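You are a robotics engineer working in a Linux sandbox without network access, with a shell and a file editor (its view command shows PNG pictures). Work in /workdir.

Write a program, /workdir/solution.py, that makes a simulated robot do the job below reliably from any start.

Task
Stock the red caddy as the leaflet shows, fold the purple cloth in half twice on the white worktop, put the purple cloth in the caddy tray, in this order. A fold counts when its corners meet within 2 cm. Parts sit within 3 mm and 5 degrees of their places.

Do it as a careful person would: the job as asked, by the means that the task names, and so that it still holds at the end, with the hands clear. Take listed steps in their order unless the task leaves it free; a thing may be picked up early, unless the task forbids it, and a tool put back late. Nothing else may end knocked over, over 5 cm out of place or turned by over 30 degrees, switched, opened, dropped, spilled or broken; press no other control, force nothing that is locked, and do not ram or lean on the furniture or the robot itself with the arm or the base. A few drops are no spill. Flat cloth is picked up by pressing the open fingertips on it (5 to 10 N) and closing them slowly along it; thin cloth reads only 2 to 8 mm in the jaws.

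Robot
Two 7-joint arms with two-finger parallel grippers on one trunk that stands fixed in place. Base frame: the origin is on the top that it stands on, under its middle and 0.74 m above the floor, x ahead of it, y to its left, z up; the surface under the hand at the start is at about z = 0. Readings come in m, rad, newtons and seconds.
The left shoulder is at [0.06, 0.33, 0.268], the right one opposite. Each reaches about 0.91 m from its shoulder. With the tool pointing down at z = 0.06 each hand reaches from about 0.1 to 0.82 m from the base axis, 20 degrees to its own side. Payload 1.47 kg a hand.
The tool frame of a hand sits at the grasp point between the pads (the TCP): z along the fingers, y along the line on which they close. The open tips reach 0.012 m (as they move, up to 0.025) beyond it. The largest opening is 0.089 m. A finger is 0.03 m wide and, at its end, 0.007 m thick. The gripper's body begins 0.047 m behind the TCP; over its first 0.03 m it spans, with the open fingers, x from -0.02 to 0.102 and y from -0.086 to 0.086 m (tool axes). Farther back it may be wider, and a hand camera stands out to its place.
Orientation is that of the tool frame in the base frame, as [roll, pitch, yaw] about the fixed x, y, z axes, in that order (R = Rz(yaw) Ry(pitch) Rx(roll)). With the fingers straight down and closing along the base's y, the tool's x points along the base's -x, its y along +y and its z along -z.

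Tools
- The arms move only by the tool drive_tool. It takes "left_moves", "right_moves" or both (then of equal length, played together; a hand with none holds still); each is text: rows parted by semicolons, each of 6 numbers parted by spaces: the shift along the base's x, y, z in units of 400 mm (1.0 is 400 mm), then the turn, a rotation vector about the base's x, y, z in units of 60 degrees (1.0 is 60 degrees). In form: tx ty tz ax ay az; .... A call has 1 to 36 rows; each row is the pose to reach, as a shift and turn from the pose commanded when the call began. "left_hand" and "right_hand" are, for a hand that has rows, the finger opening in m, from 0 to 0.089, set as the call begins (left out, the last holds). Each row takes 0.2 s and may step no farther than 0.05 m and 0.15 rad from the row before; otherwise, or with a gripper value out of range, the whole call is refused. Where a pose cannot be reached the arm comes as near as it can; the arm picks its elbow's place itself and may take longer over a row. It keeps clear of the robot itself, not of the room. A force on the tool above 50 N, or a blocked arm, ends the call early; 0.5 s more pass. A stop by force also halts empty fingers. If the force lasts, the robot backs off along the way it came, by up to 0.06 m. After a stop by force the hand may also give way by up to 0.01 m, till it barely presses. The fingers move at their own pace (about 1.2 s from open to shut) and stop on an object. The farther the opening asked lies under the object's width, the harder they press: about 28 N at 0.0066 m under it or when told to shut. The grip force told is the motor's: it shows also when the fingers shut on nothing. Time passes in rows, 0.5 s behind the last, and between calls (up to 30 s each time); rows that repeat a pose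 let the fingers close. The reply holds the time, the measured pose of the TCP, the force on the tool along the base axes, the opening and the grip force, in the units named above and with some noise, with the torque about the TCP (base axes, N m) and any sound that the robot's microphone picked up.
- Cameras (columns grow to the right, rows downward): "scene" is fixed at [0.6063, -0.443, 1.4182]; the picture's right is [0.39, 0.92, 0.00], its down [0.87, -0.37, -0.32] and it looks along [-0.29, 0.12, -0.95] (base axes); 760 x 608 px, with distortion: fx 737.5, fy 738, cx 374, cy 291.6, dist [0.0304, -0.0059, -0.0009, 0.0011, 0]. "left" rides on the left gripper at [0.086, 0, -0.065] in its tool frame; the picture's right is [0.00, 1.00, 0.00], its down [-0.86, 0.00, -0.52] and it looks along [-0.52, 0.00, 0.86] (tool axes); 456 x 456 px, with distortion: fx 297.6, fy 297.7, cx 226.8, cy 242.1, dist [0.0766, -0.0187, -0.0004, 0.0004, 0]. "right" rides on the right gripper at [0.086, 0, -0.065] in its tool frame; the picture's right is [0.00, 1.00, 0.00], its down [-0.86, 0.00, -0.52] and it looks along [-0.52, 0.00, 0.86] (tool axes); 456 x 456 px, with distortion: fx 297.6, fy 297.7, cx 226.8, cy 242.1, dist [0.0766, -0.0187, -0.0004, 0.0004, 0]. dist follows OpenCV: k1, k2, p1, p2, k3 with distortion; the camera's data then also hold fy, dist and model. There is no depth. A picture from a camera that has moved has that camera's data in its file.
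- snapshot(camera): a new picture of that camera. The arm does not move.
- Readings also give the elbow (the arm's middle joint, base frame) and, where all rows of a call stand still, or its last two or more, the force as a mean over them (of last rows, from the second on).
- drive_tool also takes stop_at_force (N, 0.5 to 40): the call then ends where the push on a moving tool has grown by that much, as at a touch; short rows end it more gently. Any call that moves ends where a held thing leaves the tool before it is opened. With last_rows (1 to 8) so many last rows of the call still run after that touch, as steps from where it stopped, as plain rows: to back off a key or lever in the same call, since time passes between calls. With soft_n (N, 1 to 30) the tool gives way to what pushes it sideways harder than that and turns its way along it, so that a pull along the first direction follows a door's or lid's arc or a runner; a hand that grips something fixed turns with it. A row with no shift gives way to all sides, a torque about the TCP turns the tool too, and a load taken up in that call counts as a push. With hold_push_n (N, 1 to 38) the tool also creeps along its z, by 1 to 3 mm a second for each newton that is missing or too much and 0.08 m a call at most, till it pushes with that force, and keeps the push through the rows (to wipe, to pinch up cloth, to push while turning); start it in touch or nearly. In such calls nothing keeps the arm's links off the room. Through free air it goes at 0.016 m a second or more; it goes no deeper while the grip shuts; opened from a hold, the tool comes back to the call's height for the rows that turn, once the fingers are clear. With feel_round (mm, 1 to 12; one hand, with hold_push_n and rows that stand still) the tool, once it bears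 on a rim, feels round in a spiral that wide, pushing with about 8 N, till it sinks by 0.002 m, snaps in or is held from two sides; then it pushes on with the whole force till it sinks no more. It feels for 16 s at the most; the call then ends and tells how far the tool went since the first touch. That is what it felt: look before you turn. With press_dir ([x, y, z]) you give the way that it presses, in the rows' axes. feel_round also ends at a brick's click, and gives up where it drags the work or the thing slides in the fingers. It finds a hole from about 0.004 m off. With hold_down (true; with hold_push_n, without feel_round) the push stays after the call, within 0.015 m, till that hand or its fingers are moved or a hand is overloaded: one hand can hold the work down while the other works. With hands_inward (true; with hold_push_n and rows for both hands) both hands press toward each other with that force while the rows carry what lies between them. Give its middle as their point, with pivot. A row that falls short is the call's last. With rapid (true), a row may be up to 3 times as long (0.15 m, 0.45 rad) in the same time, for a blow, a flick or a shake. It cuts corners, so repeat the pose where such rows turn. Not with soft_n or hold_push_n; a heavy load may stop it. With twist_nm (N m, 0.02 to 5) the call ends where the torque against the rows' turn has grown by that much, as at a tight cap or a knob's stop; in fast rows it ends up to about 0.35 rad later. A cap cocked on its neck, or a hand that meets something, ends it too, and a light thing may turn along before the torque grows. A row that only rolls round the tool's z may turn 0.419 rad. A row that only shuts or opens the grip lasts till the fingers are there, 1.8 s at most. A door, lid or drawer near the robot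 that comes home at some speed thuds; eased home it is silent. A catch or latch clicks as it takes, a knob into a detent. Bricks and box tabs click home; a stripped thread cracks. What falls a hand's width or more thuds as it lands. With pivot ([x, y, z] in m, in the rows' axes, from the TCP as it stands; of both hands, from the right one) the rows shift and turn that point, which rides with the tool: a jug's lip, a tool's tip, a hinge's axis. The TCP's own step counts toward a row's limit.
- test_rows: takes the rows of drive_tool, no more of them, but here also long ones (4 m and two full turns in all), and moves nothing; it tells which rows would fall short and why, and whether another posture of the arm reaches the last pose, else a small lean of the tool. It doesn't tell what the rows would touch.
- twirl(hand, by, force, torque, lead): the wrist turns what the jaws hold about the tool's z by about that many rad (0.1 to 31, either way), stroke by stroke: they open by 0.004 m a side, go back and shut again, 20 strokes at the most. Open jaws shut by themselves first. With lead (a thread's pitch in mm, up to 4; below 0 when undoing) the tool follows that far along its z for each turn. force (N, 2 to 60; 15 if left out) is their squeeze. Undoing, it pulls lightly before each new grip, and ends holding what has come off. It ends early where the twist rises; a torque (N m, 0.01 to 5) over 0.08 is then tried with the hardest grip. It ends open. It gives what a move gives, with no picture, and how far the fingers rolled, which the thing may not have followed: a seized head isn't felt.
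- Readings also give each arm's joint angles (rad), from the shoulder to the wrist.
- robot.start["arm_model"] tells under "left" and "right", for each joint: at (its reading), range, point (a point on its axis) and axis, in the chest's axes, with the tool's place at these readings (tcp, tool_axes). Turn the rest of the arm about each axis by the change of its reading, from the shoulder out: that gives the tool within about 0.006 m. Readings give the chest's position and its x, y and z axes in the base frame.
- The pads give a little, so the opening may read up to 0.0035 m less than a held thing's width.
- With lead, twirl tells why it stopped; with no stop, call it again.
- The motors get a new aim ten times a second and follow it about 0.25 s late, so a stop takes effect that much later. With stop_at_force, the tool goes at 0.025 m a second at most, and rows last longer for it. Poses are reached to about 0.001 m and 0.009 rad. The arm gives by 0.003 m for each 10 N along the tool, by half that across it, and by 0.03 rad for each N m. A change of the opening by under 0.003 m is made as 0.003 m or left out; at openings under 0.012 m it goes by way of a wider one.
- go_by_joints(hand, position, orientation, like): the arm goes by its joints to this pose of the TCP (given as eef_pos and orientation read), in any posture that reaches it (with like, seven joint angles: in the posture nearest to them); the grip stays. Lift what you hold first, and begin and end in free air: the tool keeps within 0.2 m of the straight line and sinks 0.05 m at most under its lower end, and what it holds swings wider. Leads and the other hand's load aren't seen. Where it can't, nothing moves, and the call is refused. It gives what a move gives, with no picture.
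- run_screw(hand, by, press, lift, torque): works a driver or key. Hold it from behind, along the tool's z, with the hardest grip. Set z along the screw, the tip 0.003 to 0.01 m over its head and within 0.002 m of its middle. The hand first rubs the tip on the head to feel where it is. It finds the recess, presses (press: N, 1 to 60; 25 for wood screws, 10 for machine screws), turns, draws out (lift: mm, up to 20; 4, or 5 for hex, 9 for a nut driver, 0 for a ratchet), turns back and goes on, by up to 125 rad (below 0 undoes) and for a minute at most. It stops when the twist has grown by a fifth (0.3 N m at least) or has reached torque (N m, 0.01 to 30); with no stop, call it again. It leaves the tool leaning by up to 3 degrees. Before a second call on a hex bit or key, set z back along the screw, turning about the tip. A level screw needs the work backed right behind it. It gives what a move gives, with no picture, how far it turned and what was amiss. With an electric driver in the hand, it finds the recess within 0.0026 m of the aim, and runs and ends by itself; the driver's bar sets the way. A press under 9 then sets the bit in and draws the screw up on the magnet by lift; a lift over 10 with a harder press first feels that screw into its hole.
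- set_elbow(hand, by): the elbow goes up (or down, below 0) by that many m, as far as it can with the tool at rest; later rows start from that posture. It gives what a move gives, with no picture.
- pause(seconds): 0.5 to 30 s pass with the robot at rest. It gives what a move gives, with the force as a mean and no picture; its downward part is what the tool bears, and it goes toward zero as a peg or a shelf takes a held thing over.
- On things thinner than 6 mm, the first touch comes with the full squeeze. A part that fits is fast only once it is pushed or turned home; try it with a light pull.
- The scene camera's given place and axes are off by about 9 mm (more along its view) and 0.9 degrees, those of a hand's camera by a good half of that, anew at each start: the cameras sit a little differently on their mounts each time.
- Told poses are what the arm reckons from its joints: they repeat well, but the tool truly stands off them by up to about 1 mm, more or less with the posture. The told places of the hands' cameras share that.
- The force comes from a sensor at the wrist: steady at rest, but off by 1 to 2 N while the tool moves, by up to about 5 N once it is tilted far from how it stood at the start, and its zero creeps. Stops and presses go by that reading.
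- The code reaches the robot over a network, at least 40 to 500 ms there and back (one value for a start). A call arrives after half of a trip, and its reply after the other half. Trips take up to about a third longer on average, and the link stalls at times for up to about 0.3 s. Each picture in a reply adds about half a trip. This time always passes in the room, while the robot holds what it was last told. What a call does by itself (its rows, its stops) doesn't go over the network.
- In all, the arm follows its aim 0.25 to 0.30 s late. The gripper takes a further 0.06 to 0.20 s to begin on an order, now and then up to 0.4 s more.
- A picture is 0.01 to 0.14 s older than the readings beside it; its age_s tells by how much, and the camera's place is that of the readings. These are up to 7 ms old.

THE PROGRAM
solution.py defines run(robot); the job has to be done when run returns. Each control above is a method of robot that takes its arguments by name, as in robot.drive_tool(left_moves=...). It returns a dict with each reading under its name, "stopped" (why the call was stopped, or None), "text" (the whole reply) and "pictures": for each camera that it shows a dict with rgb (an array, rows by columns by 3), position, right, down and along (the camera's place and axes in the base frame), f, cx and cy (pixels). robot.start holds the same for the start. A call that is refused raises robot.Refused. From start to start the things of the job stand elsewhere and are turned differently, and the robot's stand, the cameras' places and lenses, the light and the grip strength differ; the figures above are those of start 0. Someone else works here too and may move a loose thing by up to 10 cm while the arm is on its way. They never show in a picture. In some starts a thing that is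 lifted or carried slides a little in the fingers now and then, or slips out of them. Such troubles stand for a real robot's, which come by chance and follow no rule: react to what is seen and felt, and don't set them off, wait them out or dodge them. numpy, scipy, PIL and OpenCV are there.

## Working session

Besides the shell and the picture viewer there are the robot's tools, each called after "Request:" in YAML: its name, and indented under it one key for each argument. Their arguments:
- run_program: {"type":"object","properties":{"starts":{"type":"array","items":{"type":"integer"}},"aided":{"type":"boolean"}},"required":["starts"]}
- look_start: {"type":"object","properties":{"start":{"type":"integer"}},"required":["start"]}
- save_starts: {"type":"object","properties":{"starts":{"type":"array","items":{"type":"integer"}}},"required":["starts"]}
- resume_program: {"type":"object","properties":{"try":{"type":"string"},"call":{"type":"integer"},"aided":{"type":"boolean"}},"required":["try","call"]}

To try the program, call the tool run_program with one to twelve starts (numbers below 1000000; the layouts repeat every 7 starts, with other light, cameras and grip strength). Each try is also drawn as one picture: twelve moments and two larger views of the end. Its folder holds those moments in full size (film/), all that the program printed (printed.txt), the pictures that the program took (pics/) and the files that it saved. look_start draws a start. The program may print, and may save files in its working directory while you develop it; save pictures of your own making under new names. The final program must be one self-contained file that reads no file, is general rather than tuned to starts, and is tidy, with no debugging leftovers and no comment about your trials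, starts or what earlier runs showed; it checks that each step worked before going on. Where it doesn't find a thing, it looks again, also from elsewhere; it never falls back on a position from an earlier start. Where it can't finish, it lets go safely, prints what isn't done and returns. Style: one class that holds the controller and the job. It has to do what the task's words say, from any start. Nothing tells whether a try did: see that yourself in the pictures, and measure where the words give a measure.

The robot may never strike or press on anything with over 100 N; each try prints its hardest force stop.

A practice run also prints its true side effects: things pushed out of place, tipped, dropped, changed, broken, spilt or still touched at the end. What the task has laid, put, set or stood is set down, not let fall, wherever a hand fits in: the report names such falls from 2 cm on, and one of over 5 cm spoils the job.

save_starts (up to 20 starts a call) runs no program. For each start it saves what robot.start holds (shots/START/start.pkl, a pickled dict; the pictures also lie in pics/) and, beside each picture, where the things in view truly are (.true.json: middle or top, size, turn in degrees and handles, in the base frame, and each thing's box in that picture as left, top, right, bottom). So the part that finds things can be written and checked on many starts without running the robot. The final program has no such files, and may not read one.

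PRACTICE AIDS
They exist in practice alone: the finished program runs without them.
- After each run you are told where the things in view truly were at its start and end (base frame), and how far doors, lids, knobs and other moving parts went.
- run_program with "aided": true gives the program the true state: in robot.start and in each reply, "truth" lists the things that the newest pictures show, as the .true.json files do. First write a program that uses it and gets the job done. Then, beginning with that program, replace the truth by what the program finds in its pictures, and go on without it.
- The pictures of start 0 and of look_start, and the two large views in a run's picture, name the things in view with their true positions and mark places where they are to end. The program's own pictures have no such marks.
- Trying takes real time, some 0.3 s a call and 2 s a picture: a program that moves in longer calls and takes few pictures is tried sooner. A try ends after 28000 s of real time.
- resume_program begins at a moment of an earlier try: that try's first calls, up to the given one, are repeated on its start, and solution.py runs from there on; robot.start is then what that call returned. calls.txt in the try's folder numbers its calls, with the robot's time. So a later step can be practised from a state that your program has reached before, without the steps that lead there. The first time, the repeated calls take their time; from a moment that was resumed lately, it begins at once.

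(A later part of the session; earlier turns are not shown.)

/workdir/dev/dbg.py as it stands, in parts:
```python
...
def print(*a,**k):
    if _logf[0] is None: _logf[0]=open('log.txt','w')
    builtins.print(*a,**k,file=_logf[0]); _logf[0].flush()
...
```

Request:
run_program:
  starts: [206,207,208,209,210,211,212,213,214,215,216,217]

```text
start 206: the program ran to its end; ended at 543 s after 284 calls; force stops 0; side effects: none; picture: runs/115_start206/film.png
truly, at the start (base frame, m): cleaner can middle [0.204, -0.557, 0.067], turned 148.0 degrees; dye can middle [0.108, -0.674, 0.067], turned 88.0 degrees; developer can middle [0.174, -0.39, 0.067], turned 120.0 degrees; pocket lamp middle [0.205, -0.682, 0.052], turned 96.0 degrees; marking crayon middle [0.367, -0.449, 0.043], turned 64.0 degrees; purple cloth middle [0.227, -0.266, 0.019], its own corners [[0.198, -0.319, 0.001], [0.143, -0.22, 0.001], [0.334, -0.242, 0.001], [0.223, -0.389, 0.002]], 28% lying open; white worktop top [0.044, -0.24, 0.0], turned 90.0 degrees; caddy tray top [0.254, 0.095, 0.004], turned 90.0 degrees; clipboard middle [-0.148, -0.73, 0.009], turned 94.0 degrees; red caddy middle [0.217, 0.095, 0.021], turned 90.0 degrees
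truly, at the end (base frame, m): cleaner can middle [0.107, -0.003, 0.071], turned -136.0 degrees; dye can middle [0.108, 0.057, 0.071], turned -109.0 degrees; developer can middle [0.108, 0.158, 0.071], turned -138.0 degrees; pocket lamp middle [0.108, 0.107, 0.056], turned -108.0 degrees; marking crayon middle [0.108, 0.204, 0.047], turned 6.0 degrees; purple cloth middle [0.259, 0.108, 0.007], its own corners [[0.329, 0.02, 0.014], [0.323, 0.024, 0.005], [0.331, 0.035, 0.005], [0.334, 0.035, 0.012]], 27% lying open; white worktop top [0.044, -0.24, 0.0], turned 90.0 degrees; caddy tray top [0.255, 0.095, 0.004], turned 90.0 degrees; red caddy middle [0.217, 0.095, 0.021], turned 90.0 degrees
Trying again: the jaws read 0.0096 and 0.0036 m on the strip
Done: the caddy is stocked, and the folded cloth lies in its tray.

start 207: the program ran to its end; ended at 649 s after 350 calls; force stops 0; side effects: none; picture: runs/115_start207/film.png
truly, at the start (base frame, m): cleaner can middle [0.342, -0.459, 0.067], turned 99.0 degrees; dye can middle [0.081, -0.7, 0.067], turned 114.0 degrees; developer can middle [0.011, -0.541, 0.067], turned 148.0 degrees; pocket lamp middle [0.145, -0.571, 0.052], turned 84.0 degrees; marking crayon middle [0.195, -0.607, 0.043], turned 69.0 degrees; purple cloth middle [0.227, -0.266, 0.019], its own corners [[0.198, -0.319, 0.001], [0.143, -0.22, 0.001], [0.334, -0.242, 0.001], [0.223, -0.389, 0.002]], 28% lying open; white worktop top [0.044, -0.24, 0.0], turned 90.0 degrees; caddy tray top [0.254, 0.095, 0.004], turned 90.0 degrees; clipboard middle [-0.148, -0.73, 0.009], turned 94.0 degrees; red caddy middle [0.217, 0.095, 0.021], turned 90.0 degrees
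truly, at the end (base frame, m): cleaner can middle [0.108, -0.002, 0.071], turned 74.0 degrees; dye can middle [0.108, 0.057, 0.071], turned -75.0 degrees; developer can middle [0.109, 0.156, 0.071], turned -14.0 degrees; pocket lamp middle [0.108, 0.108, 0.056], turned -128.0 degrees; marking crayon middle [0.107, 0.204, 0.047], turned 55.0 degrees; purple cloth middle [0.26, 0.092, 0.008], its own corners [[0.296, -0.011, 0.012], [0.292, -0.009, 0.005], [0.3, -0.005, 0.005], [0.31, 0.002, 0.012]], 27% lying open; white worktop top [0.044, -0.24, 0.0], turned 90.0 degrees; caddy tray top [0.255, 0.095, 0.004], turned 90.0 degrees; red caddy middle [0.217, 0.095, 0.021], turned 90.0 degrees
Trying again: stopped in row 5 (right hand): the held thing left the tool; the commanded pose is now the measured one
Trying again: stopped in row 5 (right hand): the held thing left the tool; the commanded pose is now the measured one
Trying again: the jaws read 0.0 m on the crease
Done: the caddy is stocked, and the folded cloth lies in its tray.

start 208: the program ran to its end; ended at 489 s after 255 calls; force stops 0; side effects: none; picture: runs/115_start208/film.png
truly, at the start (base frame, m): cleaner can middle [0.207, -0.451, 0.067], turned 92.0 degrees; dye can middle [0.094, -0.624, 0.067], turned 150.0 degrees; developer can middle [0.216, -0.559, 0.067], turned 143.0 degrees; pocket lamp middle [0.243, -0.643, 0.052], turned 64.0 degrees; marking crayon middle [0.339, -0.518, 0.043], turned 58.0 degrees; purple cloth middle [0.227, -0.266, 0.019], its own corners [[0.198, -0.319, 0.001], [0.143, -0.22, 0.001], [0.334, -0.242, 0.001], [0.223, -0.389, 0.002]], 28% lying open; caddy tray top [0.254, 0.095, 0.004], turned 90.0 degrees; clipboard middle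 [-0.148, -0.73, 0.009], turned 94.0 degrees; red caddy middle [0.217, 0.095, 0.021], turned 90.0 degrees
truly, at the end (base frame, m): cleaner can middle [0.108, -0.003, 0.071], turned 149.0 degrees; dye can middle [0.108, 0.058, 0.071], turned -43.0 degrees; developer can middle [0.108, 0.157, 0.071], turned -78.0 degrees; pocket lamp middle [0.108, 0.108, 0.056], turned -152.0 degrees; marking crayon middle [0.109, 0.204, 0.047], turned 14.0 degrees; purple cloth middle [0.253, 0.112, 0.007], its own corners [[0.324, 0.029, 0.012], [0.317, 0.032, 0.005], [0.322, 0.036, 0.005], [0.326, 0.035, 0.013]], 26% lying open; white worktop top [0.044, -0.24, 0.0], turned 90.0 degrees; caddy tray top [0.255, 0.095, 0.004], turned 90.0 degrees; red caddy middle [0.217, 0.095, 0.021], turned 90.0 degrees
Done: the caddy is stocked, and the folded cloth lies in its tray.

start 209: the program ran to its end; ended at 613 s after 279 calls; force stops 0; side effects: none; picture: runs/115_start209/film.png
truly, at the start (base frame, m): cleaner can middle [0.228, -0.463, 0.067], turned 131.0 degrees; dye can middle [0.075, -0.676, 0.067], turned 136.0 degrees; developer can middle [0.033, -0.518, 0.067], turned 167.0 degrees; pocket lamp middle [0.115, -0.518, 0.052], turned 96.0 degrees; marking crayon middle [0.355, -0.521, 0.043], turned 116.0 degrees; purple cloth middle [0.227, -0.266, 0.019], its own corners [[0.198, -0.319, 0.001], [0.143, -0.22, 0.001], [0.334, -0.242, 0.001], [0.223, -0.389, 0.002]], 28% lying open; caddy tray top [0.254, 0.095, 0.004], turned 90.0 degrees; clipboard middle [-0.148, -0.73, 0.009], turned 94.0 degrees; red caddy middle [0.217, 0.095, 0.021], turned 90.0 degrees
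truly, at the end (base frame, m): cleaner can middle [0.107, -0.002, 0.071], turned -173.0 degrees; dye can middle [0.109, 0.058, 0.071], turned -53.0 degrees; developer can middle [0.108, 0.158, 0.071], turned -24.0 degrees; pocket lamp middle [0.107, 0.108, 0.056], turned -107.0 degrees; marking crayon middle [0.109, 0.205, 0.047], turned 68.0 degrees; purple cloth middle [0.261, 0.093, 0.007], its own corners [[0.318, -0.002, 0.011], [0.311, 0.001, 0.005], [0.316, 0.007, 0.005], [0.322, 0.005, 0.011]], 27% lying open; white worktop top [0.044, -0.24, 0.0], turned 90.0 degrees; caddy tray top [0.255, 0.095, 0.004], turned 90.0 degrees; red caddy middle [0.217, 0.095, 0.021], turned 90.0 degrees
Done: the caddy is stocked, and the folded cloth lies in its tray.

start 210: the program ran to its end; ended at 1547 s after 755 calls; force stops 0; side effects: none; picture: runs/115_start210/film.png
truly, at the start (base frame, m): cleaner can middle [0.195, -0.527, 0.067], turned 83.0 degrees; dye can middle [0.066, -0.681, 0.067], turned 103.0 degrees; developer can middle [0.158, -0.412, 0.067], turned 142.0 degrees; pocket lamp middle [0.324, -0.622, 0.052], turned 75.0 degrees; marking crayon middle [0.267, -0.491, 0.043], turned 96.0 degrees; purple cloth middle [0.227, -0.266, 0.019], its own corners [[0.198, -0.319, 0.001], [0.143, -0.22, 0.001], [0.334, -0.243, 0.001], [0.223, -0.389, 0.002]], 28% lying open; caddy tray top [0.255, 0.095, 0.004], turned 90.0 degrees; clipboard middle [-0.148, -0.73, 0.009], turned 94.0 degrees; red caddy middle [0.217, 0.095, 0.021], turned 90.0 degrees
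truly, at the end (base frame, m): cleaner can middle [0.108, -0.003, 0.071], turned 156.0 degrees; dye can middle [0.108, 0.057, 0.071], turned -84.0 degrees; developer can middle [0.109, 0.156, 0.071], turned -106.0 degrees; pocket lamp middle [0.107, 0.108, 0.056], turned -154.0 degrees; marking crayon middle [0.109, 0.204, 0.047], turned 56.0 degrees; purple cloth middle [0.22, -0.254, 0.009], its own corners [[0.175, -0.174, 0.015], [0.166, -0.393, 0.004], [0.363, -0.363, 0.001], [0.277, -0.271, 0.006]], 39% lying open; white worktop top [0.044, -0.24, 0.0], turned 90.0 degrees; caddy tray top [0.255, 0.095, 0.004], turned 90.0 degrees; red caddy middle [0.217, 0.095, 0.021], turned 90.0 degrees; leaflet middle [-0.177, -0.259, 0.133], turned 98.0 degrees
Trying again: the cloth slipped out of a hand
Trying again: the cloth's side could not be pinched
Trying again: the cloth's side could not be pinched
Trying again: the hands could not carry the cloth all the way
Trying again: the hands could not carry the cloth all the way
Setting the cloth down where it is: the hands could not carry the cloth all the way
Giving up: the cloth could not be folded and laid in the tray. Not done: fold the cloth twice and put it in the tray.

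start 211: the program ran to its end; ended at 589 s after 325 calls; force stops 0; side effects: none; picture: runs/115_start211/film.png
truly, at the start (base frame, m): cleaner can middle [0.162, -0.429, 0.067], turned 122.0 degrees; dye can middle [0.072, -0.643, 0.067], turned 143.0 degrees; developer can middle [-0.009, -0.491, 0.067], turned 146.0 degrees; pocket lamp middle [0.207, -0.605, 0.052], turned 119.0 degrees; marking crayon middle [0.259, -0.405, 0.043], turned 79.0 degrees; purple cloth middle [0.227, -0.266, 0.019], its own corners [[0.198, -0.319, 0.001], [0.143, -0.22, 0.001], [0.334, -0.243, 0.001], [0.223, -0.389, 0.002]], 28% lying open; white worktop top [0.044, -0.24, 0.0], turned 90.0 degrees; caddy tray top [0.255, 0.095, 0.004], turned 90.0 degrees; clipboard middle [-0.148, -0.73, 0.009], turned 94.0 degrees; red caddy middle [0.217, 0.095, 0.021], turned 90.0 degrees
truly, at the end (base frame, m): cleaner can middle [0.108, -0.002, 0.071], turned 178.0 degrees; dye can middle [0.108, 0.058, 0.071], turned -46.0 degrees; developer can middle [0.108, 0.156, 0.071], turned -59.0 degrees; pocket lamp middle [0.109, 0.108, 0.056], turned -96.0 degrees; marking crayon middle [0.108, 0.204, 0.047], turned 25.0 degrees; purple cloth middle [0.26, 0.094, 0.007], its own corners [[0.317, 0.0, 0.012], [0.311, 0.004, 0.005], [0.317, 0.01, 0.005], [0.321, 0.007, 0.013]], 27% lying open; white worktop top [0.044, -0.24, 0.0], turned 90.0 degrees; caddy tray top [0.255, 0.095, 0.004], turned 90.0 degrees; red caddy middle [0.217, 0.095, 0.021], turned 90.0 degrees
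Trying again: the jaws read 0.003 and 0.0037 m on the strip
Trying again: the jaws read 0.0104 and 0.0044 m on the strip
Done: the caddy is stocked, and the folded cloth lies in its tray.

start 212: the program ran to its end; ended at 701 s after 329 calls; force stops 0; side effects: none; picture: runs/115_start212/film.png
truly, at the start (base frame, m): cleaner can middle [0.177, -0.435, 0.067], turned 121.0 degrees; dye can middle [0.082, -0.662, 0.067], turned 121.0 degrees; developer can middle [0.086, -0.477, 0.067], turned 155.0 degrees; pocket lamp middle [0.163, -0.543, 0.052], turned 89.0 degrees; marking crayon middle [0.228, -0.609, 0.043], turned 125.0 degrees; purple cloth middle [0.227, -0.266, 0.019], its own corners [[0.198, -0.319, 0.001], [0.143, -0.22, 0.001], [0.334, -0.242, 0.001], [0.223, -0.389, 0.002]], 28% lying open; white worktop top [0.044, -0.24, 0.0], turned 90.0 degrees; caddy tray top [0.254, 0.095, 0.004], turned 90.0 degrees; clipboard middle [-0.148, -0.73, 0.009], turned 94.0 degrees; red caddy middle [0.217, 0.095, 0.021], turned 90.0 degrees
truly, at the end (base frame, m): cleaner can middle [0.108, -0.002, 0.071], turned 160.0 degrees; dye can middle [0.109, 0.057, 0.071], turned -44.0 degrees; developer can middle [0.108, 0.157, 0.071], turned -52.0 degrees; pocket lamp middle [0.107, 0.108, 0.056], turned -123.0 degrees; marking crayon middle [0.108, 0.205, 0.047], turned 107.0 degrees; purple cloth middle [0.256, 0.12, 0.008], its own corners [[0.323, 0.034, 0.014], [0.321, 0.038, 0.005], [0.326, 0.043, 0.005], [0.322, 0.041, 0.014]], 26% lying open; white worktop top [0.044, -0.24, 0.0], turned 90.0 degrees; caddy tray top [0.255, 0.095, 0.004], turned 90.0 degrees; red caddy middle [0.217, 0.095, 0.021], turned 90.0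 degrees
Trying again: the dye can does not go into its socket
Done: the caddy is stocked, and the folded cloth lies in its tray.

start 213: the program ran to its end; ended at 497 s after 256 calls; force stops 0; side effects: none; picture: runs/115_start213/film.png
truly, at the start (base frame, m): cleaner can middle [0.204, -0.557, 0.067], turned 148.0 degrees; dye can middle [0.108, -0.674, 0.067], turned 88.0 degrees; developer can middle [0.174, -0.39, 0.067], turned 120.0 degrees; pocket lamp middle [0.205, -0.682, 0.052], turned 96.0 degrees; marking crayon middle [0.367, -0.449, 0.043], turned 64.0 degrees; purple cloth middle [0.227, -0.266, 0.019], its own corners [[0.198, -0.319, 0.001], [0.143, -0.22, 0.001], [0.334, -0.242, 0.001], [0.223, -0.389, 0.002]], 28% lying open; white worktop top [0.044, -0.24, 0.0], turned 90.0 degrees; caddy tray top [0.254, 0.095, 0.004], turned 90.0 degrees; clipboard middle [-0.148, -0.73, 0.009], turned 94.0 degrees; red caddy middle [0.217, 0.095, 0.021], turned 90.0 degrees
truly, at the end (base frame, m): cleaner can middle [0.107, -0.002, 0.071], turned -136.0 degrees; dye can middle [0.108, 0.057, 0.071], turned -107.0 degrees; developer can middle [0.107, 0.156, 0.071], turned -139.0 degrees; pocket lamp middle [0.108, 0.108, 0.056], turned -112.0 degrees; marking crayon middle [0.108, 0.205, 0.047], turned 6.0 degrees; purple cloth middle [0.265, 0.111, 0.007], its own corners [[0.345, 0.035, 0.011], [0.341, 0.037, 0.005], [0.343, 0.043, 0.005], [0.344, 0.037, 0.012]], 26% lying open; white worktop top [0.044, -0.24, 0.0], turned 90.0 degrees; caddy tray top [0.255, 0.095, 0.004], turned 90.0 degrees; red caddy middle [0.217, 0.095, 0.021], turned 90.0 degrees
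Done: the caddy is stocked, and the folded cloth lies in its tray.

start 214: the program ran to its end; ended at 529 s after 263 calls; force stops 0; side effects: none; picture: runs/115_start214/film.png
truly, at the start (base frame, m): cleaner can middle [0.342, -0.459, 0.067], turned 99.0 degrees; dye can middle [0.081, -0.7, 0.067], turned 114.0 degrees; developer can middle [0.011, -0.541, 0.067], turned 148.0 degrees; pocket lamp middle [0.145, -0.571, 0.052], turned 84.0 degrees; marking crayon middle [0.195, -0.607, 0.043], turned 69.0 degrees; purple cloth middle [0.227, -0.266, 0.019], its own corners [[0.198, -0.319, 0.001], [0.143, -0.22, 0.001], [0.334, -0.243, 0.001], [0.223, -0.389, 0.002]], 28% lying open; white worktop top [0.044, -0.24, 0.0], turned 90.0 degrees; caddy tray top [0.255, 0.095, 0.004], turned 90.0 degrees; clipboard middle [-0.148, -0.73, 0.009], turned 94.0 degrees; red caddy middle [0.217, 0.095, 0.021], turned 90.0 degrees
truly, at the end (base frame, m): cleaner can middle [0.107, -0.002, 0.071], turned 137.0 degrees; dye can middle [0.108, 0.057, 0.071], turned -76.0 degrees; developer can middle [0.108, 0.156, 0.071], turned -25.0 degrees; pocket lamp middle [0.108, 0.108, 0.056], turned -129.0 degrees; marking crayon middle [0.108, 0.204, 0.047], turned 45.0 degrees; purple cloth middle [0.249, 0.113, 0.008], its own corners [[0.316, 0.025, 0.013], [0.308, 0.028, 0.005], [0.312, 0.033, 0.005], [0.323, 0.042, 0.012]], 27% lying open; white worktop top [0.044, -0.24, 0.0], turned 90.0 degrees; caddy tray top [0.255, 0.095, 0.004], turned 90.0 degrees; red caddy middle [0.217, 0.095, 0.021], turned 90.0 degrees
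Done: the caddy is stocked, and the folded cloth lies in its tray.

start 215: the program ran to its end; ended at 498 s after 258 calls; force stops 0; side effects: none; picture: runs/115_start215/film.png
truly, at the start (base frame, m): cleaner can middle [0.207, -0.451, 0.067], turned 92.0 degrees; dye can middle [0.094, -0.624, 0.067], turned 150.0 degrees; developer can middle [0.216, -0.559, 0.067], turned 142.0 degrees; pocket lamp middle [0.242, -0.643, 0.052], turned 64.0 degrees; marking crayon middle [0.339, -0.518, 0.043], turned 58.0 degrees; purple cloth middle [0.227, -0.266, 0.019], its own corners [[0.198, -0.319, 0.001], [0.143, -0.22, 0.001], [0.334, -0.243, 0.001], [0.223, -0.389, 0.002]], 28% lying open; white worktop top [0.044, -0.24, 0.0], turned 90.0 degrees; caddy tray top [0.255, 0.095, 0.004], turned 90.0 degrees; clipboard middle [-0.148, -0.73, 0.009], turned 94.0 degrees; red caddy middle [0.217, 0.095, 0.021], turned 90.0 degrees
truly, at the end (base frame, m): cleaner can middle [0.108, -0.003, 0.071], turned 148.0 degrees; dye can middle [0.108, 0.059, 0.071], turned -44.0 degrees; developer can middle [0.108, 0.157, 0.071], turned -78.0 degrees; pocket lamp middle [0.108, 0.108, 0.056], turned -153.0 degrees; marking crayon middle [0.109, 0.205, 0.047], turned 14.0 degrees; purple cloth middle [0.249, 0.114, 0.007], its own corners [[0.318, 0.028, 0.012], [0.309, 0.031, 0.005], [0.314, 0.035, 0.005], [0.319, 0.033, 0.013]], 26% lying open; white worktop top [0.044, -0.24, 0.0], turned 90.0 degrees; caddy tray top [0.255, 0.095, 0.004], turned 90.0 degrees; red caddy middle [0.217, 0.095, 0.021], turned 90.0 degrees
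Done: the caddy is stocked, and the folded cloth lies in its tray.

start 216: the program ran to its end; ended at 528 s after 256 calls; force stops 0; side effects: none; picture: runs/115_start216/film.png
truly, at the start (base frame, m): cleaner can middle [0.228, -0.463, 0.067], turned 131.0 degrees; dye can middle [0.075, -0.676, 0.067], turned 136.0 degrees; developer can middle [0.033, -0.518, 0.067], turned 167.0 degrees; pocket lamp middle [0.115, -0.518, 0.052], turned 96.0 degrees; marking crayon middle [0.355, -0.521, 0.043], turned 116.0 degrees; purple cloth middle [0.227, -0.266, 0.019], its own corners [[0.198, -0.319, 0.001], [0.143, -0.22, 0.001], [0.334, -0.243, 0.001], [0.223, -0.389, 0.002]], 28% lying open; white worktop top [0.044, -0.24, 0.0], turned 90.0 degrees; caddy tray top [0.255, 0.095, 0.004], turned 90.0 degrees; clipboard middle [-0.148, -0.73, 0.009], turned 94.0 degrees
truly, at the end (base frame, m): cleaner can middle [0.107, -0.003, 0.071], turned -172.0 degrees; dye can middle [0.108, 0.057, 0.071], turned -55.0 degrees; developer can middle [0.108, 0.156, 0.071], turned -26.0 degrees; pocket lamp middle [0.108, 0.108, 0.056], turned -107.0 degrees; marking crayon middle [0.107, 0.204, 0.047], turned 68.0 degrees; purple cloth middle [0.262, 0.105, 0.007], its own corners [[0.34, 0.028, 0.012], [0.331, 0.028, 0.005], [0.334, 0.033, 0.005], [0.341, 0.033, 0.013]], 26% lying open; white worktop top [0.044, -0.24, 0.0], turned 90.0 degrees; caddy tray top [0.255, 0.095, 0.004], turned 90.0 degrees; red caddy middle [0.217, 0.095, 0.021], turned 90.0 degrees
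Done: the caddy is stocked, and the folded cloth lies in its tray.

start 217: the program ran to its end; ended at 658 s after 294 calls; force stops 0; side effects: none; picture: runs/115_start217/film.png
truly, at the start (base frame, m): cleaner can middle [0.195, -0.527, 0.067], turned 83.0 degrees; dye can middle [0.066, -0.681, 0.067], turned 103.0 degrees; developer can middle [0.158, -0.412, 0.067], turned 142.0 degrees; pocket lamp middle [0.325, -0.622, 0.052], turned 75.0 degrees; marking crayon middle [0.267, -0.491, 0.043], turned 96.0 degrees; purple cloth middle [0.227, -0.266, 0.019], its own corners [[0.198, -0.319, 0.001], [0.143, -0.22, 0.001], [0.334, -0.242, 0.001], [0.223, -0.389, 0.002]], 28% lying open; white worktop top [0.044, -0.24, 0.0], turned 90.0 degrees; caddy tray top [0.254, 0.095, 0.004], turned 90.0 degrees; clipboard middle [-0.148, -0.73, 0.009], turned 94.0 degrees; red caddy middle [0.217, 0.095, 0.021], turned 90.0 degrees
truly, at the end (base frame, m): cleaner can middle [0.107, -0.002, 0.071], turned 156.0 degrees; dye can middle [0.109, 0.058, 0.071], turned -84.0 degrees; developer can middle [0.108, 0.157, 0.071], turned -112.0 degrees; pocket lamp middle [0.107, 0.107, 0.056], turned -154.0 degrees; marking crayon middle [0.107, 0.205, 0.047], turned 55.0 degrees; purple cloth middle [0.246, 0.114, 0.007], its own corners [[0.312, 0.026, 0.013], [0.303, 0.029, 0.005], [0.308, 0.033, 0.005], [0.314, 0.03, 0.013]], 26% lying open; white worktop top [0.044, -0.24, 0.0], turned 90.0 degrees; caddy tray top [0.254, 0.095, 0.004], turned 90.0 degrees; red caddy middle [0.217, 0.095, 0.021], turned 90.0 degrees
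Trying again: the jaws read 0.0029 and 0.0036 m on the strip
Done: the caddy is stocked, and the folded cloth lies in its tray.
```

```bash
cd /workdir && cmp solution.py bak/solution_115.py && python3 - <<'EOF'
import numpy as np
from scipy.spatial.distance import pdist
C={206:[[329,20,14],[323,24,5],[331,35,5],[334,35,12]],207:[[296,-11,12],[292,-9,5],[300,-5,5],[310,2,12]],208:[[324,29,12],[317,32,5],[322,36,5],[326,35,13]],209:[[318,-2,11],[311,1,5],[316,7,5],[322,5,11]],211:[[317,0,12],[311,4,5],[317,10,5],[321,7,13]],212:[[323,34,14],[321,38,5],[326,43,5],[322,41,14]],213:[[345,35,11],[341,37,5],[343,43,5],[344,37,12]],214:[[316,25,13],[308,28,5],[312,33,5],[323,42,12]],215:[[318,28,12],[309,31,5],[314,35,5],[319,33,13]],216:[[340,28,12],[331,28,5],[334,33,5],[341,33,13]],217:[[312,26,13],[303,29,5],[308,33,5],[314,30,13]]}
for k,c in C.items(): print(k,round(pdist(np.array(c)).max(),1))
EOF
```

```text
206 17.6
207 22.2
208 12.4
209 13.2
211 13.2
212 13.1
213 10.2
214 21.7
215 13.0
216 13.7
217 13.6
```

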